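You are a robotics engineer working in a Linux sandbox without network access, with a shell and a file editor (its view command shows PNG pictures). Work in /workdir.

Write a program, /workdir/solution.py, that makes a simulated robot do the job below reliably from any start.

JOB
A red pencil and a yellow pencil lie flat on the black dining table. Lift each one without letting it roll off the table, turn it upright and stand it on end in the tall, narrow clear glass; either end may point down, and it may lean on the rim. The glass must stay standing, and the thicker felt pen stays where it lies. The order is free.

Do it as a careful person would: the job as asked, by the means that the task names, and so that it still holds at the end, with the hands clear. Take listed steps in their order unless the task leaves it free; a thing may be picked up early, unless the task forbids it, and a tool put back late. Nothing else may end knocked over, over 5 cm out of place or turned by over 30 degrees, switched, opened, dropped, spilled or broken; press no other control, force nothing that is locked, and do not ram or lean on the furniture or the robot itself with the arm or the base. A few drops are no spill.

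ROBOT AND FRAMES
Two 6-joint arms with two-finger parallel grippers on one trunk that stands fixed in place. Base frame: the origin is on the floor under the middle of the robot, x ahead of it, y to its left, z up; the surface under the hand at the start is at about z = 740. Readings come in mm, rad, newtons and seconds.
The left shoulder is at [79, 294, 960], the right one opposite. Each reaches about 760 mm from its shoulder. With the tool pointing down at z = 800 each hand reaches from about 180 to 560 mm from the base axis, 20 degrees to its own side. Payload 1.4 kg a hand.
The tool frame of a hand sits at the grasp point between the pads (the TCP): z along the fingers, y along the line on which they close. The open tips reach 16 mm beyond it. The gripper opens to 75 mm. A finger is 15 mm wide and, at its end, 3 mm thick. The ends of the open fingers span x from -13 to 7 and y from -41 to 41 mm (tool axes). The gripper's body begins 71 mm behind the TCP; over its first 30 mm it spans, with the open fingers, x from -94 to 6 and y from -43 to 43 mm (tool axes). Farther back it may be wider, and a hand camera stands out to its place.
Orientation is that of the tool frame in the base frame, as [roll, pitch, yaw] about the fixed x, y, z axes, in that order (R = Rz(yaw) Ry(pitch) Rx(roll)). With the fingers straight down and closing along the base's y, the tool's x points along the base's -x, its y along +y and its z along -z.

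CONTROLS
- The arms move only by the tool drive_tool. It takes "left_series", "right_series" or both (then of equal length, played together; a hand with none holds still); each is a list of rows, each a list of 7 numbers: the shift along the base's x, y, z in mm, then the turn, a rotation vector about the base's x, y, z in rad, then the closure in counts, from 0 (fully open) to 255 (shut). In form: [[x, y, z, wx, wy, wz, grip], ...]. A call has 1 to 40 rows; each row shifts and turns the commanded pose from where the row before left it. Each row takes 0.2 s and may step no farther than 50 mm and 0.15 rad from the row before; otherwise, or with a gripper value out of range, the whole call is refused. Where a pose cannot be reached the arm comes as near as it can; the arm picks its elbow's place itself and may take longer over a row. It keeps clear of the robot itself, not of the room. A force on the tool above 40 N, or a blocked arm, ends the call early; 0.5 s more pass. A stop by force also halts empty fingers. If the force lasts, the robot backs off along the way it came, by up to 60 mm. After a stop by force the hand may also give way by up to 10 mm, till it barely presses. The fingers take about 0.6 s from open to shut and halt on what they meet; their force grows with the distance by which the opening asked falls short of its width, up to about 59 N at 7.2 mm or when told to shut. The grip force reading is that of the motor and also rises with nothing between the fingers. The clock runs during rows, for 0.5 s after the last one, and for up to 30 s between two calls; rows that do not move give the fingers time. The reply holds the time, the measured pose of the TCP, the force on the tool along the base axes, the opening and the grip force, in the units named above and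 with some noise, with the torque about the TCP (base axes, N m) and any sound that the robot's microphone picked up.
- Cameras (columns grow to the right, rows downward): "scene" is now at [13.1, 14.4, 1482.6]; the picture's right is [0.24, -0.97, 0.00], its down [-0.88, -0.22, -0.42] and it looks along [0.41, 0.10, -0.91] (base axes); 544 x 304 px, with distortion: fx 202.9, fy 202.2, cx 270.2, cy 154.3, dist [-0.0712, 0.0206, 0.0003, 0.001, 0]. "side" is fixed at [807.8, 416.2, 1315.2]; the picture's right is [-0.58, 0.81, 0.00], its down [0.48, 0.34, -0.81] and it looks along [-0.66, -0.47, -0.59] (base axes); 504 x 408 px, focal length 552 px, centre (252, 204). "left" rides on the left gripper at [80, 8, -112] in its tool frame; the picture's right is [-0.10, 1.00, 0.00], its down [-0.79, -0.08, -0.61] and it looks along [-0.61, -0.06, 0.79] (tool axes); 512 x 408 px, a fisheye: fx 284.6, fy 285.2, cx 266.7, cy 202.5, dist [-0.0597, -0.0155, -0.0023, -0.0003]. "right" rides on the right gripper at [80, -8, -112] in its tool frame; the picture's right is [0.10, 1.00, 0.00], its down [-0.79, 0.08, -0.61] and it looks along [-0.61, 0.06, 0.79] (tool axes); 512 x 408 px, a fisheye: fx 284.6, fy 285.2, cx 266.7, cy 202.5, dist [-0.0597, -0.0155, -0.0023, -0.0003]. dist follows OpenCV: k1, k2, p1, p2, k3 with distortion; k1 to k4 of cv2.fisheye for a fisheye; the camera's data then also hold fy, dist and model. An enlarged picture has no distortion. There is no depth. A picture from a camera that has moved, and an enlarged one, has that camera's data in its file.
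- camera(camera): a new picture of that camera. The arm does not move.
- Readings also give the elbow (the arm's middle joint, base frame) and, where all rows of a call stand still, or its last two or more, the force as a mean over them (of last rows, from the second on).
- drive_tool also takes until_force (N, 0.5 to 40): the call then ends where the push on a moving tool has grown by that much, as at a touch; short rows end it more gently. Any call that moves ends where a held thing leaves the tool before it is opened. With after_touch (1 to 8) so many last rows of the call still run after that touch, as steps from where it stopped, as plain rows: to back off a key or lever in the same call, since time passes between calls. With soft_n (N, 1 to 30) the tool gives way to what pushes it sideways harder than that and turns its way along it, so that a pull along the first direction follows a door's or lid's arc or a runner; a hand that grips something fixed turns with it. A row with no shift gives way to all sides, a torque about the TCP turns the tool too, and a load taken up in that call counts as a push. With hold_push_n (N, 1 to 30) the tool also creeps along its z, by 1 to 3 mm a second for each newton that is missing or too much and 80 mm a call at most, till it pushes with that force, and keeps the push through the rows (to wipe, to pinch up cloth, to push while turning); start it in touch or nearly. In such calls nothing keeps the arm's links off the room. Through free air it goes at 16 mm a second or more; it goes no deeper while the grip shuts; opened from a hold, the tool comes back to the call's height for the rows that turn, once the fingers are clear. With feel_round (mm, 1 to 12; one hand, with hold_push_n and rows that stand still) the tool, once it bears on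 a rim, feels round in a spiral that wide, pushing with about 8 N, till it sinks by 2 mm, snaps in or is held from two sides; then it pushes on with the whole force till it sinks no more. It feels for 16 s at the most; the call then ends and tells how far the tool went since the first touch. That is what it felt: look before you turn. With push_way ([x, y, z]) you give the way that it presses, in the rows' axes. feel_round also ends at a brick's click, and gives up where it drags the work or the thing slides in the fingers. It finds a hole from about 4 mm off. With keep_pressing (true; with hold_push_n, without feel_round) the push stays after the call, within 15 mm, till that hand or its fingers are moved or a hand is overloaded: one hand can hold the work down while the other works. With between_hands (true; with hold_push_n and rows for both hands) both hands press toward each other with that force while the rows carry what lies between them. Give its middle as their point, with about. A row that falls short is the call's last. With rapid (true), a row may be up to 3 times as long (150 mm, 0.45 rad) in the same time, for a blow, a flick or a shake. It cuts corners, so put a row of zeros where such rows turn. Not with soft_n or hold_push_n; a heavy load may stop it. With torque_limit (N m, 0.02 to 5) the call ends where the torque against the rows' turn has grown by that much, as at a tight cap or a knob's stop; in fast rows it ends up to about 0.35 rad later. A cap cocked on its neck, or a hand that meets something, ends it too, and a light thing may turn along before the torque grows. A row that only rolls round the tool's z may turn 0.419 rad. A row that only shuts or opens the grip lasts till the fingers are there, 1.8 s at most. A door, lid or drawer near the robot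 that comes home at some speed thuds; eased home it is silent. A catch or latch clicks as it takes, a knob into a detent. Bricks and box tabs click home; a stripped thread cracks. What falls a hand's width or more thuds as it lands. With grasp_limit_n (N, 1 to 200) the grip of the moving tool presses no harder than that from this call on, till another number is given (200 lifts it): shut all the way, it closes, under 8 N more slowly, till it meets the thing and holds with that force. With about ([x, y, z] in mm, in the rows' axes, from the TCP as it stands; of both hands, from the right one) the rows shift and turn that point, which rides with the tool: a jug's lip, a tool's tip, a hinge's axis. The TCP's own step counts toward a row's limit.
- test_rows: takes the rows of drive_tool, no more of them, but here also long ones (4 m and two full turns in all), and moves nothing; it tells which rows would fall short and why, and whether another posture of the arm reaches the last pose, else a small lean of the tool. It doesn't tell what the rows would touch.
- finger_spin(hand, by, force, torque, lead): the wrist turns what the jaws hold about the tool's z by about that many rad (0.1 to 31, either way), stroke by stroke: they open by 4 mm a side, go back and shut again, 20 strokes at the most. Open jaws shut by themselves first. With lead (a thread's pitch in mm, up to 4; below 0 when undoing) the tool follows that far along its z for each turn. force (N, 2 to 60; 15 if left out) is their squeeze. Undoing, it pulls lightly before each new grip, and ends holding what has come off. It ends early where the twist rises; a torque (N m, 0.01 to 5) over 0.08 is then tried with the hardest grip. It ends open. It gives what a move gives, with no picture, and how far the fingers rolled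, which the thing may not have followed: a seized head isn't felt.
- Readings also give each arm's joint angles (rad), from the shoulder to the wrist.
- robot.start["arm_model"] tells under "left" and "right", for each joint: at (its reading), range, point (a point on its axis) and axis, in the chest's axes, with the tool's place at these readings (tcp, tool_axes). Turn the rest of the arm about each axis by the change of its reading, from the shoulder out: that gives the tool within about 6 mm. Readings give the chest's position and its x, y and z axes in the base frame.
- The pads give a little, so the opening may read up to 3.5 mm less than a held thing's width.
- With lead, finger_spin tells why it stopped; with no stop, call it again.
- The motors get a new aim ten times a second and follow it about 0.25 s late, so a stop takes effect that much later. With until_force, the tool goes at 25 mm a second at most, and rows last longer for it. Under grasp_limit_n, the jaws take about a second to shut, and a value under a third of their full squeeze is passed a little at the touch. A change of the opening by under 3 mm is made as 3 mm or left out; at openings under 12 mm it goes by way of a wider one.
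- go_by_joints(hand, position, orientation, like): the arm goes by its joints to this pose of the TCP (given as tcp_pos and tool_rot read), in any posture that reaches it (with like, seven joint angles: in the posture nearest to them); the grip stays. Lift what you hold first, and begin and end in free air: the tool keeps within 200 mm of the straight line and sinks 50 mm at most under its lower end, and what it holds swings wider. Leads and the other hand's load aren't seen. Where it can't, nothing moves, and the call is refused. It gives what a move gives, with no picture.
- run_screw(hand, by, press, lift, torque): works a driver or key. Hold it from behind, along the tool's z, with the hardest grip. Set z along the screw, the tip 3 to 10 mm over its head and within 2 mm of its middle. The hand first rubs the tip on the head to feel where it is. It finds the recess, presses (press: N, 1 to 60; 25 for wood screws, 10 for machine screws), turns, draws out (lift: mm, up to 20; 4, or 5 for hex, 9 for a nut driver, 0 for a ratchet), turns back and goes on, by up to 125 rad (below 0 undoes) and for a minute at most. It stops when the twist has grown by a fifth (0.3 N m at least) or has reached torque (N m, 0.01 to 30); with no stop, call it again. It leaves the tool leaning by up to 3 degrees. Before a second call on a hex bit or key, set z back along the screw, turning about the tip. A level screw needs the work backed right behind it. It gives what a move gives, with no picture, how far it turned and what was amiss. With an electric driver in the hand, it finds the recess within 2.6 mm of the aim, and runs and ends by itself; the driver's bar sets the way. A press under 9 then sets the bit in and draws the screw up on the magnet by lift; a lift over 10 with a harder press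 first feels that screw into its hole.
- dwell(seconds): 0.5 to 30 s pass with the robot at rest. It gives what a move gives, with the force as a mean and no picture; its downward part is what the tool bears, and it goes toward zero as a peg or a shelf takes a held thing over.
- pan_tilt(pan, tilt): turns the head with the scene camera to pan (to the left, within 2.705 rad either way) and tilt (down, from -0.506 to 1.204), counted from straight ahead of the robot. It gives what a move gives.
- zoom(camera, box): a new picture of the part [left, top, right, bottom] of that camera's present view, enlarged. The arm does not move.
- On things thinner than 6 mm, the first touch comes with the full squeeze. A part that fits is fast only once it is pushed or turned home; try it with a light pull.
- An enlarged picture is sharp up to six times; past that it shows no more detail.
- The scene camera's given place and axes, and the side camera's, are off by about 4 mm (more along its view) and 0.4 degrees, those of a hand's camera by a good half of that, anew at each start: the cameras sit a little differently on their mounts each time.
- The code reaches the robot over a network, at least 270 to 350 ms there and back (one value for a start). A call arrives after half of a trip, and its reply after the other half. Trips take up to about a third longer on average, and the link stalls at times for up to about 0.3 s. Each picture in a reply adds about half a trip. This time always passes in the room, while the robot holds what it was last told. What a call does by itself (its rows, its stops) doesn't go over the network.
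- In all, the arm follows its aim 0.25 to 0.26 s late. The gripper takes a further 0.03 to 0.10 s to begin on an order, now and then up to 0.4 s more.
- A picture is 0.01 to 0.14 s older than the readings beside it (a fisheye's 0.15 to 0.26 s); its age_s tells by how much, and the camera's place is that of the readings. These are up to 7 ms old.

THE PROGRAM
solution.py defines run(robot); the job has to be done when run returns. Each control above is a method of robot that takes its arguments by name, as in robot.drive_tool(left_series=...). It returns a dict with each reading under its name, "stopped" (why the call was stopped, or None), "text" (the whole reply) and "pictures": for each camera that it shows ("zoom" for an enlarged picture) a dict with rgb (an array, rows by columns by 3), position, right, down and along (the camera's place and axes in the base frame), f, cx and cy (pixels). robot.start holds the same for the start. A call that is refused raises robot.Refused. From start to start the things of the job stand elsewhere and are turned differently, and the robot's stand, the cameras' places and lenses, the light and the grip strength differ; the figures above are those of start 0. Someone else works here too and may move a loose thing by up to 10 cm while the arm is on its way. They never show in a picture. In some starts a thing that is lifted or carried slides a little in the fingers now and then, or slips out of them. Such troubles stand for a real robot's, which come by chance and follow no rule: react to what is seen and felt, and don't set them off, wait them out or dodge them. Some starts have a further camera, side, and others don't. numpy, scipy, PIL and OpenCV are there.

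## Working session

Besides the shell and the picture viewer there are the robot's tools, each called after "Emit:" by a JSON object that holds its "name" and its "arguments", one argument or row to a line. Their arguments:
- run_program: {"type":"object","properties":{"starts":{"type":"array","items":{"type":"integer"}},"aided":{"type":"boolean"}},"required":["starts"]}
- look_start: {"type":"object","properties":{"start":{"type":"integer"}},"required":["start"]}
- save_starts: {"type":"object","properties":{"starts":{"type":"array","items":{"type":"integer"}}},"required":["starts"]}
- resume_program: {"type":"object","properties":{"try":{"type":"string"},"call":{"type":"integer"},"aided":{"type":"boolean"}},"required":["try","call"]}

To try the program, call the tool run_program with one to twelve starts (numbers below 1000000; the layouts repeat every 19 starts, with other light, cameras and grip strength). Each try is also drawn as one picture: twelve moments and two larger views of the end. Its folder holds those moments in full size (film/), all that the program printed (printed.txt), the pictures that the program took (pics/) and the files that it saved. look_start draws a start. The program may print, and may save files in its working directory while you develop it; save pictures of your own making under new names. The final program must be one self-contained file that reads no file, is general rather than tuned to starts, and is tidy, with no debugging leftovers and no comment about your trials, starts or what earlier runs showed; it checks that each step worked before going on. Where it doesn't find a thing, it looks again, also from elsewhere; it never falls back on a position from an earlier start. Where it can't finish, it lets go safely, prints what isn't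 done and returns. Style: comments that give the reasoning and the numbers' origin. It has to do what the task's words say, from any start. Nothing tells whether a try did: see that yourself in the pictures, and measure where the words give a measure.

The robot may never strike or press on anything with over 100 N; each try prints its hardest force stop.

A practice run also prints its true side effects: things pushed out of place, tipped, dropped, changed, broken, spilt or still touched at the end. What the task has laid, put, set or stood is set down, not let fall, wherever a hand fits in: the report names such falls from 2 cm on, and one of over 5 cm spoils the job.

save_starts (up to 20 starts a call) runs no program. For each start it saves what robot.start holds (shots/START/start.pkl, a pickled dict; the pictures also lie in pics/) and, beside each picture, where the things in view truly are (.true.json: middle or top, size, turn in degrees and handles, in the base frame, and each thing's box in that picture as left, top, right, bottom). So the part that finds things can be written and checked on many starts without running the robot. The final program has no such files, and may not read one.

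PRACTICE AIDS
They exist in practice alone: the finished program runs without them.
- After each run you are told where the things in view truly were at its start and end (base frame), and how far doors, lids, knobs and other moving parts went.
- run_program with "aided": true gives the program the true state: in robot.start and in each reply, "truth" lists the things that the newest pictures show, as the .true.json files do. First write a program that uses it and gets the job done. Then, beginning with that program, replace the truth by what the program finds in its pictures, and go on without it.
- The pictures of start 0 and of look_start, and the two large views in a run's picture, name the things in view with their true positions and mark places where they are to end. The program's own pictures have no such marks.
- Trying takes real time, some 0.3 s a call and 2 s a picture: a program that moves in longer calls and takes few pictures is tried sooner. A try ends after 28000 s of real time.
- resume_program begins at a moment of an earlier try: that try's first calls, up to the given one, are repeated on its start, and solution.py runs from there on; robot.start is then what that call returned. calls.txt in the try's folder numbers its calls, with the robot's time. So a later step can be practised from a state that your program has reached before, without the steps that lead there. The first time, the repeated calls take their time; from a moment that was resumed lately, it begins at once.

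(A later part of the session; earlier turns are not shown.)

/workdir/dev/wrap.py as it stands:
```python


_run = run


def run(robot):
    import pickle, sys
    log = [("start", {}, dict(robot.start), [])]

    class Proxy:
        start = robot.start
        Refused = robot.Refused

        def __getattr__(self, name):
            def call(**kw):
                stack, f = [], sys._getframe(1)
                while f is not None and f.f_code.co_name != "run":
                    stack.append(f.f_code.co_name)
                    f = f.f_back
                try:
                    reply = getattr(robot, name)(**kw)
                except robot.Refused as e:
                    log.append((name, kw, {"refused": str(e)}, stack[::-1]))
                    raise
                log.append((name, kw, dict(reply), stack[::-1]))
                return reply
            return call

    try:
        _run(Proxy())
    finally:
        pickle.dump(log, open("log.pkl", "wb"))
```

Emit:
{"name": "run_program", "arguments": {
  "starts": [208,209,210,211,212,213,214,215,216,217,218,219],
  "aided": true
}}

```text
start 208: the program ran to its end; ended at 235 s after 146 calls; force stops 0; side effects: none; picture: runs/021_start208/film.png
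truly, at the start (base frame, mm): coloured pencil middle [420.0, 165.0, 744.0], turned -90.0 degrees; tall glass top [490.0, -5.0, 749.0], turned -90.0 degrees; coloured pencil middle [420.0, -175.0, 744.0], turned -90.0 degrees; tall glass middle [490.0, -5.0, 810.0], turned -90.0 degrees; felt pen middle [590.0, -155.0, 746.0], turned -90.0 degrees; backpack middle [550.0, 389.0, 622.0]
truly, at the end (base frame, mm): coloured pencil middle [506.0, -12.0, 829.0], turned 152.0 degrees; tall glass top [490.0, -5.0, 749.0], turned -90.0 degrees; coloured pencil middle [494.0, 10.0, 829.0], turned 48.0 degrees; tall glass middle [490.0, -5.0, 810.0], turned -90.0 degrees; felt pen middle [590.0, -155.0, 746.0], turned -90.0 degrees
red pencil: it is no longer where it was
Both pencils stand in the glass.

start 209: the program ran to its end; ended at 276 s after 171 calls; force stops 0; side effects: none; picture: runs/021_start209/film.png
truly, at the start (base frame, mm): coloured pencil middle [370.0, 215.0, 744.0], turned -90.0 degrees; tall glass top [411.0, 73.0, 749.0], turned 2.0 degrees; coloured pencil middle [370.0, -125.0, 744.0], turned -90.0 degrees; tall glass middle [411.0, 73.0, 810.0], turned 2.0 degrees; felt pen middle [540.0, -105.0, 746.0], turned -90.0 degrees
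truly, at the end (base frame, mm): coloured pencil middle [428.0, 67.0, 829.0], turned 145.0 degrees; tall glass top [411.0, 73.0, 749.0], turned 3.0 degrees; coloured pencil middle [414.0, 87.0, 828.0], turned 59.0 degrees; tall glass middle [411.0, 73.0, 810.0], turned 3.0 degrees; felt pen middle [540.0, -105.0, 746.0], turned -90.0 degrees
red pencil: it has turned in the fingers
Both pencils stand in the glass.

start 210: the program ran to its end; ended at 225 s after 149 calls; force stops 0; side effects: none; picture: runs/021_start210/film.png
truly, at the start (base frame, mm): coloured pencil middle [470.0, 115.0, 744.0], turned -90.0 degrees; tall glass top [513.0, -31.0, 749.0], turned -174.0 degrees; coloured pencil middle [470.0, -225.0, 744.0], turned -90.0 degrees; tall glass middle [513.0, -31.0, 810.0], turned -174.0 degrees; felt pen middle [640.0, -205.0, 746.0], turned -90.0 degrees
truly, at the end (base frame, mm): coloured pencil middle [529.0, -38.0, 829.0], turned 159.0 degrees; tall glass top [513.0, -31.0, 749.0], turned -174.0 degrees; coloured pencil middle [523.0, -23.0, 828.0], turned 26.0 degrees; tall glass middle [513.0, -31.0, 810.0], turned -174.0 degrees; felt pen middle [640.0, -205.0, 746.0], turned -90.0 degrees
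Both pencils stand in the glass.

start 211: the program ran to its end; ended at 206 s after 128 calls; force stops 0; side effects: none; picture: runs/021_start211/film.png
truly, at the start (base frame, mm): coloured pencil middle [420.0, 165.0, 744.0], turned -90.0 degrees; tall glass top [488.0, 17.0, 749.0], turned 88.0 degrees; coloured pencil middle [420.0, -175.0, 744.0], turned -90.0 degrees; tall glass middle [488.0, 17.0, 810.0], turned 88.0 degrees; felt pen middle [590.0, -155.0, 746.0], turned -90.0 degrees
truly, at the end (base frame, mm): coloured pencil middle [501.0, 6.0, 829.0], turned 138.0 degrees; tall glass top [488.0, 17.0, 749.0], turned 89.0 degrees; coloured pencil middle [500.0, 15.0, 828.0], turned -33.0 degrees; tall glass middle [488.0, 17.0, 810.0], turned 89.0 degrees; felt pen middle [590.0, -155.0, 746.0], turned -90.0 degrees
Both pencils stand in the glass.

start 212: the program ran to its end; ended at 231 s after 150 calls; force stops 0; side effects: none; picture: runs/021_start212/film.png
truly, at the start (base frame, mm): coloured pencil middle [470.0, 115.0, 744.0], turned -90.0 degrees; tall glass top [493.0, -31.0, 749.0], turned 5.0 degrees; coloured pencil middle [470.0, -225.0, 744.0], turned -90.0 degrees; tall glass middle [493.0, -31.0, 810.0], turned 5.0 degrees; felt pen middle [640.0, -205.0, 746.0], turned -90.0 degrees; backpack middle [600.0, 339.0, 622.0]
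truly, at the end (base frame, mm): coloured pencil middle [508.0, -37.0, 828.0], turned 163.0 degrees; tall glass top [493.0, -31.0, 749.0], turned 6.0 degrees; coloured pencil middle [503.0, -21.0, 828.0], turned 18.0 degrees; tall glass middle [493.0, -31.0, 810.0], turned 6.0 degrees; felt pen middle [640.0, -205.0, 746.0], turned -90.0 degrees
Both pencils stand in the glass.

start 213: the program ran to its end; ended at 235 s after 146 calls; force stops 0; side effects: none; picture: runs/021_start213/film.png
truly, at the start (base frame, mm): coloured pencil middle [420.0, 115.0, 744.0], turned -90.0 degrees; tall glass top [409.0, -28.0, 749.0], turned -93.0 degrees; coloured pencil middle [420.0, -225.0, 744.0], turned -90.0 degrees; tall glass middle [409.0, -28.0, 810.0], turned -93.0 degrees; felt pen middle [590.0, -205.0, 746.0], turned -90.0 degrees; backpack middle [550.0, 339.0, 622.0]
truly, at the end (base frame, mm): coloured pencil middle [424.0, -35.0, 829.0], turned 151.0 degrees; tall glass top [409.0, -28.0, 749.0], turned -93.0 degrees; coloured pencil middle [413.0, -16.0, 828.0], turned 43.0 degrees; tall glass middle [409.0, -28.0, 810.0], turned -93.0 degrees; felt pen middle [590.0, -205.0, 746.0], turned -90.0 degrees
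yellow pencil: it is no longer where it was
Both pencils stand in the glass.

start 214: the program ran to its end; ended at 228 s after 144 calls; force stops 0; side effects: none; picture: runs/021_start214/film.png
truly, at the start (base frame, mm): coloured pencil middle [370.0, 115.0, 744.0], turned -90.0 degrees; tall glass top [446.0, -27.0, 749.0], turned 89.0 degrees; coloured pencil middle [370.0, -225.0, 744.0], turned -90.0 degrees; tall glass middle [446.0, -27.0, 810.0], turned 89.0 degrees; felt pen middle [540.0, -205.0, 746.0], turned -90.0 degrees
truly, at the end (base frame, mm): coloured pencil middle [462.0, -34.0, 829.0], turned 154.0 degrees; tall glass top [446.0, -27.0, 749.0], turned 89.0 degrees; coloured pencil middle [453.0, -13.0, 828.0], turned -134.0 degrees; felt pen middle [540.0, -205.0, 746.0], turned -90.0 degrees; tall glass middle [446.0, -27.0, 810.0], turned 89.0 degrees; backpack middle [500.0, 339.0, 622.0]
yellow pencil: it is no longer where it was
Both pencils stand in the glass.

start 215: the program ran to its end; ended at 238 s after 154 calls; force stops 0; side effects: none; picture: runs/021_start215/film.png
truly, at the start (base frame, mm): coloured pencil middle [370.0, 215.0, 744.0], turned -90.0 degrees; tall glass top [420.0, 68.0, 749.0], turned -2.0 degrees; coloured pencil middle [370.0, -125.0, 744.0], turned -90.0 degrees; tall glass middle [420.0, 68.0, 810.0], turned -2.0 degrees; felt pen middle [540.0, -105.0, 746.0], turned -90.0 degrees
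truly, at the end (base frame, mm): coloured pencil middle [426.0, 59.0, 827.0], turned 132.0 degrees; tall glass top [420.0, 68.0, 749.0], turned -2.0 degrees; coloured pencil middle [433.0, 78.0, 829.0], turned 42.0 degrees; tall glass middle [420.0, 68.0, 810.0], turned -2.0 degrees; felt pen middle [540.0, -105.0, 746.0], turned -90.0 degrees
Both pencils stand in the glass.

start 216: the program ran to its end; ended at 243 s after 155 calls; force stops 0; side effects: none; picture: runs/021_start216/film.png
truly, at the start (base frame, mm): coloured pencil middle [420.0, 165.0, 744.0], turned -90.0 degrees; tall glass top [465.0, 24.0, 749.0], turned -179.0 degrees; coloured pencil middle [420.0, -175.0, 744.0], turned -90.0 degrees; tall glass middle [465.0, 24.0, 810.0], turned -179.0 degrees; felt pen middle [590.0, -155.0, 746.0], turned -90.0 degrees
truly, at the end (base frame, mm): coloured pencil middle [481.0, 17.0, 829.0], turned 158.0 degrees; tall glass top [465.0, 24.0, 749.0], turned -179.0 degrees; coloured pencil middle [476.0, 24.0, 828.0], turned -3.0 degrees; tall glass middle [465.0, 24.0, 810.0], turned -179.0 degrees; felt pen middle [590.0, -155.0, 746.0], turned -90.0 degrees
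yellow pencil: it is no longer where it was
Both pencils stand in the glass.

start 217: the program ran to its end; ended at 293 s after 186 calls; force stops 0; side effects: none; picture: runs/021_start217/film.png
truly, at the start (base frame, mm): coloured pencil middle [370.0, 165.0, 744.0], turned -90.0 degrees; tall glass top [444.0, 21.0, 749.0], turned 92.0 degrees; coloured pencil middle [370.0, -175.0, 744.0], turned -90.0 degrees; tall glass middle [444.0, 21.0, 810.0], turned 92.0 degrees; felt pen middle [540.0, -155.0, 746.0], turned -90.0 degrees
truly, at the end (base frame, mm): coloured pencil middle [450.0, 7.0, 828.0], turned 142.0 degrees; tall glass top [444.0, 21.0, 749.0], turned 92.0 degrees; coloured pencil middle [461.0, 28.0, 829.0], turned 25.0 degrees; tall glass middle [444.0, 21.0, 810.0], turned 92.0 degrees; felt pen middle [540.0, -155.0, 746.0], turned -90.0 degrees; backpack middle [500.0, 389.0, 622.0]
red pencil: it is no longer where it was
Both pencils stand in the glass.

start 218: the program ran to its end; ended at 237 s after 149 calls; force stops 0; side effects: none; picture: runs/021_start218/film.png
truly, at the start (base frame, mm): coloured pencil middle [420.0, 115.0, 744.0], turned -90.0 degrees; tall glass top [478.0, -33.0, 749.0], turned 3.0 degrees; coloured pencil middle [420.0, -225.0, 744.0], turned -90.0 degrees; tall glass middle [478.0, -33.0, 810.0], turned 3.0 degrees; felt pen middle [590.0, -205.0, 746.0], turned -90.0 degrees
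truly, at the end (base frame, mm): coloured pencil middle [494.0, -41.0, 829.0], turned 163.0 degrees; tall glass top [478.0, -33.0, 749.0], turned 3.0 degrees; coloured pencil middle [489.0, -25.0, 828.0], turned 12.0 degrees; tall glass middle [478.0, -33.0, 810.0], turned 3.0 degrees; felt pen middle [590.0, -205.0, 746.0], turned -90.0 degrees
red pencil: it is no longer where it was
Both pencils stand in the glass.

start 219: the program ran to its end; ended at 215 s after 136 calls; force stops 0; side effects: none; picture: runs/021_start219/film.png
truly, at the start (base frame, mm): coloured pencil middle [470.0, 165.0, 744.0], turned -90.0 degrees; tall glass top [512.0, 19.0, 749.0], turned -88.0 degrees; coloured pencil middle [470.0, -175.0, 744.0], turned -90.0 degrees; tall glass middle [512.0, 19.0, 810.0], turned -88.0 degrees; felt pen middle [640.0, -155.0, 746.0], turned -90.0 degrees; backpack middle [600.0, 389.0, 622.0]
truly, at the end (base frame, mm): coloured pencil middle [528.0, 14.0, 829.0], turned 164.0 degrees; tall glass top [512.0, 19.0, 749.0], turned -88.0 degrees; coloured pencil middle [518.0, 27.0, 827.0], turned 36.0 degrees; tall glass middle [512.0, 19.0, 810.0], turned -88.0 degrees; felt pen middle [640.0, -155.0, 746.0], turned -90.0 degrees
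Both pencils stand in the glass.
```

```bash
cd /workdir && ls runs | tail -3 && wc -l dev/sol.py solution.py && diff <(cat dev/sol.py dev/wrap.py) solution.py && echo same; python dev/tr.py '021_start209' 20 80 30 | grep 'sight_lying\|pick.play\|on_table\|sight_held\|let_go' | grep -v touch_table | cut -c1-150
```

```text
021_start217
021_start218
021_start219
  1400 dev/sol.py
  1432 solution.py
  2832 total
same
22 zoom take_stock.on_table [370 215 744]y-90t0 [ 370 -125  744]y-90t0
23 zoom take_stock.on_table [370 215 744]y-90t0 [ 370 -125  744]y-90t0
25 driv pick.play l n17 g170 p[372.3 284.7 829.6] lag[ 0.2 -0.4  2.6] w24.9 F[0.4 0.8 1.6] 
26 came pick.sight_lying [370 215 744]y-90t0 [ 370 -125  744]y-90t0
28 came pick.sight_lying [370 215 744]y-90t0 [ 370 -125  744]y-90t0
37 came pick.sight_lying [370 215 744]y-90t0 [ 370 -125  744]y-90t0
38 driv pick.play l n5 g255 p[371.8 278.3 758.4] lag[2.9 1.3 7. ] w6.6 F[-1.5 -0.4  6.3] 
39 driv pick.play l n5 g255 p[364.8 277.6 792.7] lag[-4.6 -0.7 -4.3] w6.6 F[-0.3 -0.4 -2.4] 
40 driv pick.play l n31 g255 p[331.1 169.2 952.2] lag[-0.6 -1.7  1.8] w6.9 F[ 1.6 -2.2  2.7] 
42 zoom stand.hover.sight_held [349 142 884]y-56t105 [ 370 -125  744]y-90t0
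44 zoom stand.hover.sight_held [349 142 884]y-56t105 [ 370 -125  744]y-90t0
45 driv let_go.lay_down.play l n33 g255 p[370.2 278.3 789. ] lag[ 0.8 -0.   4. ] w6.2 F[-0.5  0.4  1.8] 
53 driv let_go.play l n3 g170 p[369.  276.8 758.6] lag[ 0.4 -1.6  5.6] w25.1 F[-0.5  0.5  2.9] 
62 zoom take_stock.on_table [369 208 744]y-90t0 [ 370 -125  744]y-90t0
63 zoom take_stock.on_table [369 208 744]y-90t0 [ 370 -125  744]y-90t0
65 driv pick.play l n17 g170 p[372.5 277.7 830.6] lag[ 0.9 -0.2  3.6] w25.2 F[ 0.4 -0.5  3.1] 
66 came pick.sight_lying [369 208 744]y-90t0 [ 370 -125  744]y-90t0
68 came pick.sight_lying [369 208 744]y-90t0 [ 370 -125  744]y-90t0
76 came pick.sight_lying [369 208 744]y-90t0 [ 370 -125  744]y-90t0
77 driv pick.play l n5 g255 p[371.  269.5 758.6] lag[3.6 0.9 5.7] w6.9 F[0.3 1.9 4.2] 
78 driv pick.play l n5 g255 p[364.6 268.8 792.7] lag[-3.9 -1.4 -4.3] w6.9 F[-3.1 -0.2 -1.5] 
79 driv pick.play l n31 g255 p[332.2 170.2 950.7] lag[ 0.6 -0.8  1.3] w6.9 F[-0.7 -0.6  2.2] 
```

```bash
cd /workdir/dev && export OMP_NUM_THREADS=1 && (timeout 570 python t30.py '01[89]_*' > o1.txt 2>&1 &  timeout 570 python t30.py '02[01]_*' > o2.txt 2>&1; wait); cat o1.txt o2.txt | cut -c1-190
```

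```text
018_start172 0.76/0.3 0.75/0.4 0.70/0.2 0.56/1.0 | 1,-0 2,1 2,1 2,1 2,0 1,-2 1,2 1,1 1,-1
018_start173 0.72/0.4 0.67/0.3 0.66/0.4 0.52/1.4 | 1,-1 2,1 2,0 1,-1 0,-2 1,1 1,1 2,0
018_start174 0.66/0.2 0.67/0.3 0.61/0.2 0.45/0.2 | 1,-0 1,-0 1,-1 1,-1 1,-2 0,1 0,-1 1,-0
018_start175 0.78/0.6 0.77/0.6 0.69/0.4 0.47/0.4 | 1,2 3,2 2,2 1,-1 1,-2 3,3 1,1 1,1
018_start176 0.71/0.6 0.58/0.2 0.64/0.6 0.61/0.3 | 2,-2 1,-2 0,-2 1,-0 2,-1 1,-1 0,-1 2,-1
018_start177 0.61/0.6 0.49/1.3 0.58/1.0 0.53/0.0 | 1,-3 1,-1 1,-1 2,2 1,-2 2,3 0,0 1,-0 1,2 1,1
018_start178 0.61/0.2 0.63/0.0 0.61/0.4 0.41/1.2 | 1,1 1,0 0,0 1,-1 0,-0 0,0 1,0 1,1 1,-0
018_start179 0.66/0.4 0.49/1.0 0.58/0.8 0.53/1.4 | 1,-2 1,-0 1,1 1,-0 1,1 1,-0 2,1 0,-2
018_start180 0.73/0.4 0.45/0.6 0.62/0.6 0.56/0.4 | 1,-0 0,0 2,1 1,2 0,0 1,0 1,1 1,1
018_start181 0.65/0.3 0.67/0.0 0.58/0.2 0.52/0.9 | 0,-0 2,-0 1,0 1,-1 1,-0 1,-2 1,-0 1,0 1,0
018_start182 0.76/0.6 0.76/0.6 0.69/0.3 0.58/0.8 | 1,0 2,1 2,-4 0,-2 1,-2 1,1 2,0 2,0 1,-1
018_start183 0.61/0.3 0.61/0.4 0.54/0.3 0.52/0.3 | 1,-2 1,-1 0,-2 0,-1 1,1 1,0 0,0 0,-1
019_start184 0.72/0.8 0.69/0.8 0.62/0.4 0.56/0.3 | 1,-2 1,0 2,1 1,-0 1,1 2,0 2,1 0,-2
019_start185 0.66/0.3 0.67/0.2 0.61/0.6 0.60/1.2 | 2,1 1,2 1,1 1,-1 0,-1 0,-2 1,2 1,1 3,4
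019_start186 0.60/0.2 0.63/0.0 0.57/0.2 0.46/1.5 | 1,1 2,2 1,-0 1,-1 0,-1 2,1 1,-0 1,1
019_start187 0.67/0.3 0.68/0.4 0.66/0.6 0.46/1.0 | 2,4 1,1 0,-0 0,-0 1,-2 1,0 1,-0 1,3
019_start188 0.75/0.4 0.75/0.4 0.68/0.3 0.58/0.2 | 1,-1 1,0 1,-0 1,-3 1,-2 0,0 1,-1 1,-0
019_start189 0.68/0.4 0.65/0.4 0.58/0.2 0.50/0.9 | 1,1 1,0 1,-2 4,6 1,-2 1,-0 0,-1 1,-0
019_start190 0.65/0.4 0.57/0.4 0.62/0.8 0.56/0.8 | 1,-0 1,1 2,2 1,-4 1,-3 1,-2 1,1 0,0 0,0
019_start191 0.65/0.2 0.66/0.4 0.59/0.4 0.51/1.9 | 2,1 2,1 1,-1 1,-1 1,2 1,-2 1,1 1,-0 1,0
019_start192 0.68/0.6 0.57/1.0 0.60/0.4 0.50/0.2 | 0,-2 2,1 2,-1 4,1 2,2 2,1 1,2 1,-1
019_start193 0.77/0.3 0.59/1.6 0.69/0.6 0.69/0.6 | 0,2 1,0 4,5 2,-0 2,2 3,1 2,3 0,1
019_start194 0.83/0.3 0.80/0.2 0.77/0.2 0.58/0.4 | 1,-2 1,0 1,0 4,-8 1,-3 0,-0 1,-2 0,-0
019_start195 0.82/0.2 0.82/0.4 0.74/0.7 0.51/0.2 | 1,1 2,-1 2,1 0,-3 0,-3 1,0 1,0 0,-0
020_start196 0.69/0.6 0.45/0.7 0.60/0.7 0.57/1.0 | 1,-2 2,1 1,1 3,4 2,-1 2,2 2,2 3,3 1,-0
020_start197 0.69/0.4 0.70/0.4 0.63/0.2 0.57/0.2 | 0,-0 2,0 1,-1 1,-0 0,0 1,-2 0,1 1,-1 1,-0 0,0
020_start198 0.74/0.4 0.73/0.7 0.68/0.3 0.56/0.4 | 0,-0 1,-1 2,0 0,-2 1,-3 0,-1 0,0 1,1
020_start199 0.78/0.0 0.78/0.3 0.73/0.4 0.49/1.1 | 1,-1 1,-0 1,-1 1,1 0,-1 1,-0 0,-1 2,2
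020_start200 0.73/0.6 0.73/0.8 0.67/0.6 0.53/0.6 | 1,1 2,0 2,0 0,-1 1,-2 1,1 1,1 1,1
020_start201 0.72/0.2 0.55/0.4 0.65/0.0 0.65/0.3 | 2,-1 0,-1 1,-1 1,0 0,-1 0,1 1,1 0,1 1,-1
020_start202 0.65/0.6 0.60/0.4 0.59/0.3 0.61/0.2 | 1,-2 1,-2 4,3 2,2 4,4 2,0 2,-0 1,0
020_start203 0.67/0.6 0.65/0.4 0.57/0.4 0.53/0.0 | 0,-1 1,1 2,0 2,1 1,1 4,1 1,1 1,0
020_start204 0.75/0.2 0.75/0.6 0.64/0.4 0.53/0.2 | 0,-1 0,-1 1,-1 0,-1 0,-1 1,-3 1,-1 1,0 3,-7
020_start205 0.67/0.8 0.68/0.6 0.63/0.8 0.53/0.4 | 2,1 1,-0 1,-1 1,-1 1,-4 1,1 0,-2 0,-2
020_start206 0.65/0.2 0.67/0.4 0.63/0.4 0.45/0.6 | 0,-0 1,1 1,-0 1,-1 1,-2 0,-1 1,-1 1,1 0,-0
020_start207 0.63/0.4 0.56/0.4 0.62/0.0 0.57/0.3 | 1,-2 1,-3 1,-1 2,1 1,1 2,1 1,-0 1,-0
021_start208 0.58/0.2 0.54/0.6 0.58/0.2 0.46/1.4 | 0,-2 1,-1 0,-1 0,-1 1,-3 1,-2 1,-2 1,-0
021_start209 0.67/0.6 0.62/0.7 0.62/0.8 0.45/0.6 | 3,3 2,0 2,1 2,1 1,-0 1,-2 2,3 1,1 2,1
021_start210 0.71/0.4 0.72/0.4 0.64/0.4 0.50/1.0 | 2,2 6,4 2,1 2,1 2,0 1,-1 2,2 3,1 2,2
021_start211 0.68/0.8 0.69/1.0 0.64/0.8 0.47/1.0 | 3,4 1,1 1,-1 0,-1 1,-3 1,0 0,-1 1,-0
021_start212 0.76/0.4 0.72/0.6 0.66/0.6 0.56/0.2 | 1,1 2,-0 1,-1 1,-1 1,-0 1,-2 0,-1 1,-0 0,-1
021_start213 0.80/0.6 0.77/0.6 0.71/0.8 0.46/0.6 | 1,1 3,2 3,2 1,-2 1,-2 3,3 3,4 1,-0
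021_start214 0.80/0.8 0.82/0.6 0.72/0.2 0.58/0.4 | 1,0 1,-0 1,0 1,-2 1,-0 1,1 1,-0 2,1
021_start215 0.53/0.2 0.45/1.1 0.48/0.4 0.52/0.8 | 3,-3 1,-3 2,-2 0,-1 1,-2 3,0 1,-3 3,-7 2,-7 0,0
021_start216 0.71/0.6 0.69/1.0 0.67/0.6 0.57/0.2 | 1,-0 1,-1 0,-0 1,-2 1,-3 0,0 1,1 1,1
021_start217 0.71/0.7 0.50/1.0 0.61/0.6 0.57/0.6 | 1,-2 2,-0 2,1 1,1 2,2 2,1 2,1 1,-3
021_start218 0.72/0.4 0.72/0.4 0.66/0.2 0.55/0.2 | 2,0 1,-2 1,-2 1,-1 2,-2 1,-2 0,-2 1,0
021_start219 0.69/0.2 0.69/0.6 0.67/0.2 0.58/1.1 | 1,1 1,0 0,-1 1,-2 1,-0 1,-1 1,-0 0,-0 1,-2
```

```bash
cd /workdir && grep -n -i -E "truth|pickle|open\(|debug|trial|earlier|TODO|aided|import " dev/sol.py; grep -n "print(" dev/sol.py; awk 'length>100' dev/sol.py | wc -l; diff dev/sol_v3.py dev/sol.py; cp dev/sol.py solution.py; md5sum solution.py; python -W error -c "import ast;ast.parse(open('solution.py').read());print('ok')"
```

```text
10:from dataclasses import dataclass, replace
11:from itertools import chain, islice, product
13:import cv2
14:import numpy as np
15:from scipy.optimize import least_squares
16:from scipy.spatial import cKDTree
17:from scipy.spatial.transform import Rotation
661:                print(f"{hand} hand, on its way aside: {setback}")
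668:            print(f"{hand} hand, on its way aside: {refusal}")
988:                print(f"{grasp.colour} pencil: {setback}")
1170:            print("No hand gets at what still lies on the table with room to spare.")
1273:                print(f"{hand} hand, letting go: {setback}")
1396:        print(f"Cannot go on: {setback}.")
1398:        print(f"Not done: the {colour} pencil is not seen standing in the glass.")
1400:        print("Both pencils stand in the glass.")
0
321c321,325
<     level = rgb[:, :len(t)] @ ([1, -0.6, 0] if colour == "red" else [1, 0, 0])
---
>     level, green, blue = np.moveaxis(rgb[:, :len(t)], -1, 0)
>     if colour == "red":
>         # Its dark flats stand out by their lack of green, and a white one by its excess of blue.
>         beside = np.fmax.reduce(blue[:, np.abs(t) > 7], axis=1, keepdims=True, initial=150)
>         level = level - 0.6 * (green - (blue - beside).clip(0))
469,470c473,474
<         # The innermost long steps are the table's edges. Chairs hide parts of its sides, and
<         # both pencils in a line would run across half its width.
---
>         # The innermost long steps are the table's edges; within 150 of the middle they are an
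>         # arm's. Chairs hide parts of the sides, and two pencils in a line span half the width.
472,473c476,477
<         self.right = sides[sides < 0].max(initial=y[0]) - self.CELL
<         self.left = sides[sides > 0].min(initial=y[-1]) + self.CELL
---
>         self.right = sides[sides < -150].max(initial=y[0]) - self.CELL
>         self.left = sides[sides > 150].min(initial=y[-1]) + self.CELL
618,621c622,624
<             self.readings = self.robot.drive_tool(
<                 **{hand + "_series": rows[first:first + 40]}, **options)
<             short = f"{hand} hand out of reach" in self.readings["text"]
<             if short or self.readings["stopped"]:
---
>             try:
>                 self.play(hand, rows[first:first + 40], options)
>             except Setback:
624,626c627,638
<                 if short:
<                     raise Awkward("the arm falls short")
<                 raise Setback(self.readings["stopped"].split(";")[0])
---
>                 raise
> 
>     def play(self, hand, rows, options):
>         """One call of the drive, which has to get to its last row."""
>         try:
>             self.readings = self.robot.drive_tool(**{hand + "_series": rows}, **options)
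>         except self.robot.Refused as refusal:
>             raise Awkward(str(refusal)) from refusal
>         if f"{hand} hand out of reach" in self.readings["text"]:
>             raise Awkward("the arm falls short")
>         if self.readings["stopped"]:
>             raise Setback(self.readings["stopped"].split(";")[0])
929c941
<         """The reading at which the pencil's lower end is at `tip` and the tool truly has `axes`."""
---
>         """The reading with the pencil's lower end at `tip` and the tool truly at `axes`."""
1040c1052
<         """The pencil's rod from the floor up, if it runs from the glass's floor through its mouth."""
---
>         """The pencil's rod from its foot, if it runs from the glass's floor through the mouth."""
1164c1176
<         """Bring the grasp's rod up to date from the hand's camera, which shares the hand's error."""
---
>         """Update the grasp's rod from the hand's camera, which shares the hand's error."""
1287c1299
<         """Bring the pencil over its place in the glass, as two views confirm; returns the stance."""
---
>         """Bring the pencil over its place in the glass, checked by sight; returns the stance."""
1347c1359,1361
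<             self.follow_glass(views, reach=6)
---
>             # The glass has to be seen round the pencil's end; later the fingers may hide it.
>             if not self.follow_glass(views, reach=6) and z > RIM_Z - 50:
>                 return False
ae194c2aa4ad46473688aa089bb224f2  solution.py
okException ignored in: <_io.FileIO name='solution.py' mode='rb' closefd=True>
Traceback (most recent call last):
  File "<string>", line 1, in <module>
ResourceWarning: unclosed file <_io.TextIOWrapper name='solution.py' mode='r' encoding='UTF-8'>
```

```bash
cd /workdir; md5sum solution.py dev/sol.py; wc -l solution.py; ls runs | tail -3; sed -n 1,140p solution.py
```

```text
ae194c2aa4ad46473688aa089bb224f2  solution.py
ae194c2aa4ad46473688aa089bb224f2  dev/sol.py
1400 solution.py
021_start217
021_start218
021_start219
"""Stand a red and a yellow pencil on end in a tall glass.

The glass is only 28 mm shorter inside than a pencil, so each pencil is pinched close to one
end, turned upright low over the table and lowered in until it stands on the glass's floor.
The arms' readings are off by centimetres at that pose and the glass tips at a touch, so the
held pencil is measured against the glass in pairs of pictures from two places of the head.

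Lengths are in mm and angles in rad, in the base frame unless a comment says otherwise.
"""
from dataclasses import dataclass, replace
from itertools import chain, islice, product

import cv2
import numpy as np
from scipy.optimize import least_squares
from scipy.spatial import cKDTree
from scipy.spatial.transform import Rotation

UP = np.array([0.0, 0.0, 1.0])
HANDS = {"left": 1, "right": -1}    # the sign of y on each hand's side
COLOURS = ("yellow", "red")

# Sizes of the things, measured in enlarged pictures.
TABLE = 740.0
LENGTH, RADIUS = 160.0, 4.0         # a six-sided pencil, 8 over its corners and 7 over its flats
LYING_Z = TABLE + 3.5               # the axis of a pencil that lies on a flat
RIM_Z, RIM_R = 879.5, 30.5          # the middle of the glass's rim bead
BEAD = 1.3                          # the bead's radius
FLOOR_Z, FLOOR_R = 749.0, 21.3      # the floor inside the glass
FOOT_R = 23.2                       # the glass's outside at the table

# The grip, in the tool frame. The pencil crosses the fingertips at PINCH, 75 degrees off the
# tool's z, its long part under the hand camera. With less, the gripper's body would come down
# on the table; with more, the wrist cannot bend far enough to hold the pencil upright.
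SLANT = np.radians(75)
ALONG = np.array([np.sin(SLANT), 0.0, np.cos(SLANT)])
PINCH = np.array([0.0, 0.0, 14.0])
# How much of the pencil sticks out behind the pinch: the pads reach 10 back, and the
# sharpened cone is 20 long, so that their lowest corner still bears on the full thickness.
STUB = {"blunt": 15.0, "sharp": 25.0}
OPEN, LOOSE, SHUT = 170, 180, 255   # grip counts for gaps of 25, 22 and 0
SQUEEZE = 25                        # N; ample for a few grams, and harmless to wood

BESIDE = 115.0                      # from the glass's axis to where the pencil is turned upright
BESIDE_Z = TABLE + 60               # its lower end there, where the readings can be 30 off
# The lower end's height over the glass, or over a pencil that is in it.
HOVER = 22.0                        # for the last look before it goes in
CROSS = 48.0                        # on the way across, where a stretched arm sags by 15
TRAVEL_Z = 955.0                    # an empty hand at this height clears a pencil in the glass
ROUNDS = 20                         # picks in all, for pencils that are moved away or slip out


class Setback(Exception):
    """A step did not work; the hand has to withdraw, and the table is looked at afresh."""


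class Awkward(Setback):
    """A setback that the chosen grasp may be to blame for."""


# ---------------------------------------------------------------------------------- geometry

def unit(v):
    v = np.asarray(v, float)
    return v / np.maximum(np.linalg.norm(v, axis=-1, keepdims=True), 1e-9)


def heading(angle):
    return np.array([np.cos(angle), np.sin(angle), 0.0])


def bearing(v):
    return np.arctan2(v[1], v[0])


def angle_between(a, b):
    return np.arccos(np.clip(unit(a) @ unit(b), -1, 1))


def limited(v, most):
    return v * min(1.0, most / max(np.linalg.norm(v), 1e-9))


def ring(radius, z, angles):
    angles = np.asarray(angles, float)
    return np.column_stack([radius * np.cos(angles), radius * np.sin(angles), z + 0 * angles])


def column(centre, radius, low, high):
    """Points that bound an upright cylinder."""
    angles = np.arange(8) * np.pi / 4
    return np.vstack([ring(radius, z, angles) for z in (low, high)]) + centre * [1, 1, 0]


def grid(x0, x1, y0, y1, step, z):
    x, y = np.meshgrid(np.arange(x0, x1, step), np.arange(y0, y1, step), indexing="ij")
    return np.stack([x, y, z + 0.0 * x], -1)


@dataclass
class Rod:
    """A pencil's axis: one end, and the direction to the other."""
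    start: np.ndarray
    way: np.ndarray

    def at(self, s):
        return self.start + np.multiply.outer(s, self.way)

    def at_height(self, z):
        return self.at((z - self.start[2]) / self.way[2])

    def reversed(self):
        return Rod(self.at(LENGTH), -self.way)

    def distance(self, points):
        s = np.clip((points - self.start) @ self.way, 0, LENGTH)
        return np.linalg.norm(points - self.at(s), axis=-1)


def tool_axes(way, facing, slant=SLANT):
    """The tool's axes with the pencil along `way` and the fingers pointing toward `facing`."""
    facing = unit(facing - (facing @ way) * way)
    x = np.sin(slant) * way - np.cos(slant) * facing
    z = np.cos(slant) * way + np.sin(slant) * facing
    return np.column_stack([x, np.cross(z, x), z])


def pinching(point, axes):
    """The pose (TCP, axes) that puts the pinch at a point."""
    return point - axes @ PINCH, axes


def raised(pose, height):
    return pose[0] + height * UP, pose[1]


def turned(pose, angle):
    return pose[0], Rotation.from_rotvec(angle * UP).as_matrix() @ pose[1]
```

Emit:
{"name": "run_program", "arguments": {
  "starts": [300,301,302,303,304,305,306,307,308,309,310,311]
}}

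```text
start 300: the program ran to its end; ended at 205 s after 129 calls; force stops 0; side effects: none; picture: runs/022_start300/film.png
truly, at the start (base frame, mm): coloured pencil middle [470.0, 165.0, 744.0], turned -90.0 degrees; tall glass top [540.0, -5.0, 749.0], turned -90.0 degrees; coloured pencil middle [470.0, -175.0, 744.0], turned -90.0 degrees; tall glass middle [540.0, -5.0, 810.0], turned -90.0 degrees; felt pen middle [640.0, -155.0, 746.0], turned -90.0 degrees
truly, at the end (base frame, mm): coloured pencil middle [548.0, -19.0, 828.0], turned 110.0 degrees; tall glass top [540.0, -5.0, 749.0], turned -90.0 degrees; coloured pencil middle [551.0, -2.0, 828.0], turned 9.0 degrees; tall glass middle [540.0, -5.0, 810.0], turned -90.0 degrees; felt pen middle [640.0, -155.0, 746.0], turned -90.0 degrees
Both pencils stand in the glass.

start 301: the program ran to its end; ended at 201 s after 127 calls; force stops 0; side effects: none; picture: runs/022_start301/film.png
truly, at the start (base frame, mm): coloured pencil middle [420.0, 165.0, 744.0], turned -90.0 degrees; tall glass top [490.0, -5.0, 749.0], turned -90.0 degrees; coloured pencil middle [420.0, -175.0, 744.0], turned -90.0 degrees; tall glass middle [490.0, -5.0, 810.0], turned -90.0 degrees; felt pen middle [590.0, -155.0, 746.0], turned -90.0 degrees
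truly, at the end (base frame, mm): coloured pencil middle [505.0, -12.0, 828.0], turned 161.0 degrees; tall glass top [490.0, -5.0, 749.0], turned -90.0 degrees; coloured pencil middle [501.0, -1.0, 828.0], turned -3.0 degrees; tall glass middle [490.0, -5.0, 810.0], turned -90.0 degrees; felt pen middle [590.0, -155.0, 746.0], turned -90.0 degrees
Both pencils stand in the glass.

start 302: the program ran to its end; ended at 206 s after 130 calls; force stops 0; side effects: none; picture: runs/022_start302/film.png
truly, at the start (base frame, mm): coloured pencil middle [470.0, 165.0, 744.0], turned -90.0 degrees; tall glass top [540.0, -5.0, 749.0], turned -90.0 degrees; coloured pencil middle [470.0, -175.0, 744.0], turned -90.0 degrees; tall glass middle [540.0, -5.0, 810.0], turned -90.0 degrees; felt pen middle [640.0, -155.0, 746.0], turned -90.0 degrees
truly, at the end (base frame, mm): coloured pencil middle [553.0, -16.0, 829.0], turned 135.0 degrees; tall glass top [540.0, -5.0, 749.0], turned -89.0 degrees; coloured pencil middle [547.0, 5.0, 828.0], turned 33.0 degrees; tall glass middle [540.0, -5.0, 810.0], turned -89.0 degrees; felt pen middle [640.0, -155.0, 746.0], turned -90.0 degrees
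Both pencils stand in the glass.

start 303: the program ran to its end; ended at 228 s after 146 calls; force stops 0; side effects: none; picture: runs/022_start303/film.png
truly, at the start (base frame, mm): coloured pencil middle [420.0, 165.0, 744.0], turned -90.0 degrees; tall glass top [490.0, -5.0, 749.0], turned -90.0 degrees; coloured pencil middle [420.0, -175.0, 744.0], turned -90.0 degrees; tall glass middle [490.0, -5.0, 810.0], turned -90.0 degrees; felt pen middle [590.0, -155.0, 746.0], turned -90.0 degrees; backpack middle [550.0, 389.0, 622.0]
truly, at the end (base frame, mm): coloured pencil middle [494.0, -20.0, 829.0], turned -52.0 degrees; tall glass top [490.0, -5.0, 749.0], turned -90.0 degrees; coloured pencil middle [508.0, -2.0, 829.0], turned 3.0 degrees; tall glass middle [490.0, -5.0, 810.0], turned -90.0 degrees; felt pen middle [590.0, -155.0, 746.0], turned -90.0 degrees
red pencil: it is no longer where it was
Both pencils stand in the glass.

start 304: the program ran to its end; ended at 228 s after 146 calls; force stops 0; side effects: none; picture: runs/022_start304/film.png
truly, at the start (base frame, mm): coloured pencil middle [370.0, 215.0, 744.0], turned -90.0 degrees; tall glass top [411.0, 73.0, 749.0], turned 3.0 degrees; coloured pencil middle [370.0, -125.0, 744.0], turned -90.0 degrees; tall glass middle [411.0, 73.0, 810.0], turned 3.0 degrees; felt pen middle [540.0, -105.0, 746.0], turned -90.0 degrees; backpack middle [500.0, 439.0, 622.0]
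truly, at the end (base frame, mm): coloured pencil middle [427.0, 67.0, 829.0], turned 157.0 degrees; tall glass top [411.0, 73.0, 749.0], turned 3.0 degrees; coloured pencil middle [417.0, 83.0, 828.0], turned 47.0 degrees; tall glass middle [411.0, 73.0, 810.0], turned 3.0 degrees; felt pen middle [540.0, -105.0, 746.0], turned -90.0 degrees
yellow pencil: it is no longer where it was
Both pencils stand in the glass.

start 305: the program ran to its end; ended at 229 s after 148 calls; force stops 0; side effects: none; picture: runs/022_start305/film.png
truly, at the start (base frame, mm): coloured pencil middle [470.0, 115.0, 744.0], turned -90.0 degrees; tall glass top [513.0, -31.0, 749.0], turned -174.0 degrees; coloured pencil middle [470.0, -225.0, 744.0], turned -90.0 degrees; tall glass middle [513.0, -31.0, 810.0], turned -174.0 degrees; felt pen middle [640.0, -205.0, 746.0], turned -90.0 degrees; backpack middle [600.0, 339.0, 622.0]
truly, at the end (base frame, mm): coloured pencil middle [529.0, -38.0, 829.0], turned 155.0 degrees; tall glass top [513.0, -31.0, 749.0], turned -174.0 degrees; coloured pencil middle [524.0, -20.0, 829.0], turned 14.0 degrees; tall glass middle [513.0, -31.0, 810.0], turned -174.0 degrees; felt pen middle [640.0, -205.0, 746.0], turned -90.0 degrees
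Both pencils stand in the glass.

start 306: the program ran to its end; ended at 203 s after 130 calls; force stops 0; side effects: none; picture: runs/022_start306/film.png
truly, at the start (base frame, mm): coloured pencil middle [420.0, 165.0, 744.0], turned -90.0 degrees; tall glass top [488.0, 17.0, 749.0], turned 88.0 degrees; coloured pencil middle [420.0, -175.0, 744.0], turned -90.0 degrees; tall glass middle [488.0, 17.0, 810.0], turned 88.0 degrees; felt pen middle [590.0, -155.0, 746.0], turned -90.0 degrees
truly, at the end (base frame, mm): coloured pencil middle [503.0, 9.0, 829.0], turned 163.0 degrees; tall glass top [488.0, 17.0, 749.0], turned 88.0 degrees; coloured pencil middle [499.0, 20.0, 828.0], turned -5.0 degrees; tall glass middle [488.0, 17.0, 810.0], turned 88.0 degrees; felt pen middle [590.0, -155.0, 746.0], turned -90.0 degrees
Both pencils stand in the glass.

start 307: the program ran to its end; ended at 296 s after 200 calls; force stops 0; side effects: none; picture: runs/022_start307/film.png
truly, at the start (base frame, mm): coloured pencil middle [470.0, 115.0, 744.0], turned -90.0 degrees; tall glass top [493.0, -31.0, 749.0], turned 5.0 degrees; coloured pencil middle [470.0, -225.0, 744.0], turned -90.0 degrees; tall glass middle [493.0, -31.0, 810.0], turned 5.0 degrees; felt pen middle [640.0, -205.0, 746.0], turned -90.0 degrees
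truly, at the end (base frame, mm): coloured pencil middle [501.0, -41.0, 828.0], turned -37.0 degrees; tall glass top [493.0, -31.0, 749.0], turned 5.0 degrees; coloured pencil middle [510.0, -24.0, 829.0], turned 26.0 degrees; tall glass middle [493.0, -31.0, 810.0], turned 5.0 degrees; felt pen middle [640.0, -205.0, 746.0], turned -90.0 degrees
red pencil: it is no longer where it was
Both pencils stand in the glass.

start 308: the program ran to its end; ended at 230 s after 145 calls; force stops 0; side effects: none; picture: runs/022_start308/film.png
truly, at the start (base frame, mm): coloured pencil middle [420.0, 115.0, 744.0], turned -90.0 degrees; tall glass top [409.0, -28.0, 749.0], turned -93.0 degrees; coloured pencil middle [420.0, -225.0, 744.0], turned -90.0 degrees; tall glass middle [409.0, -28.0, 810.0], turned -93.0 degrees; felt pen middle [590.0, -205.0, 746.0], turned -90.0 degrees
truly, at the end (base frame, mm): coloured pencil middle [425.0, -36.0, 829.0], turned 151.0 degrees; tall glass top [409.0, -28.0, 749.0], turned -93.0 degrees; coloured pencil middle [417.0, -15.0, 828.0], turned -141.0 degrees; tall glass middle [409.0, -28.0, 810.0], turned -93.0 degrees; felt pen middle [590.0, -205.0, 746.0], turned -90.0 degrees
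yellow pencil: it is no longer where it was
Both pencils stand in the glass.

start 309: the program ran to its end; ended at 224 s after 148 calls; force stops 0; side effects: none; picture: runs/022_start309/film.png
truly, at the start (base frame, mm): coloured pencil middle [370.0, 115.0, 744.0], turned -90.0 degrees; tall glass top [446.0, -27.0, 749.0], turned 89.0 degrees; coloured pencil middle [370.0, -225.0, 744.0], turned -90.0 degrees; tall glass middle [446.0, -27.0, 810.0], turned 89.0 degrees; felt pen middle [540.0, -205.0, 746.0], turned -90.0 degrees
truly, at the end (base frame, mm): coloured pencil middle [462.0, -35.0, 829.0], turned 157.0 degrees; tall glass top [446.0, -27.0, 749.0], turned 89.0 degrees; coloured pencil middle [457.0, -17.0, 829.0], turned 14.0 degrees; felt pen middle [540.0, -205.0, 746.0], turned -90.0 degrees; tall glass middle [446.0, -27.0, 810.0], turned 89.0 degrees; backpack middle [500.0, 339.0, 622.0]
Both pencils stand in the glass.

start 310: the program ran to its end; ended at 221 s after 140 calls; force stops 0; side effects: none; picture: runs/022_start310/film.png
truly, at the start (base frame, mm): coloured pencil middle [370.0, 215.0, 744.0], turned -90.0 degrees; tall glass top [420.0, 68.0, 749.0], turned -2.0 degrees; coloured pencil middle [370.0, -125.0, 744.0], turned -90.0 degrees; tall glass middle [420.0, 68.0, 810.0], turned -2.0 degrees; felt pen middle [540.0, -105.0, 746.0], turned -90.0 degrees
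truly, at the end (base frame, mm): coloured pencil middle [437.0, 62.0, 829.0], turned 163.0 degrees; tall glass top [420.0, 68.0, 749.0], turned -2.0 degrees; coloured pencil middle [427.0, 78.0, 828.0], turned 33.0 degrees; tall glass middle [420.0, 68.0, 810.0], turned -2.0 degrees; felt pen middle [540.0, -105.0, 746.0], turned -90.0 degrees
Both pencils stand in the glass.

start 311: the program ran to its end; ended at 198 s after 130 calls; force stops 0; side effects: none; picture: runs/022_start311/film.png
truly, at the start (base frame, mm): coloured pencil middle [420.0, 165.0, 744.0], turned -90.0 degrees; tall glass top [465.0, 24.0, 749.0], turned -179.0 degrees; coloured pencil middle [420.0, -175.0, 744.0], turned -90.0 degrees; tall glass middle [465.0, 24.0, 810.0], turned -179.0 degrees; felt pen middle [590.0, -155.0, 746.0], turned -90.0 degrees; backpack middle [550.0, 389.0, 622.0]
truly, at the end (base frame, mm): coloured pencil middle [481.0, 16.0, 829.0], turned 158.0 degrees; tall glass top [465.0, 24.0, 749.0], turned -179.0 degrees; coloured pencil middle [469.0, 39.0, 829.0], turned 60.0 degrees; tall glass middle [465.0, 24.0, 810.0], turned -179.0 degrees; felt pen middle [590.0, -155.0, 746.0], turned -90.0 degrees
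Both pencils stand in the glass.
```

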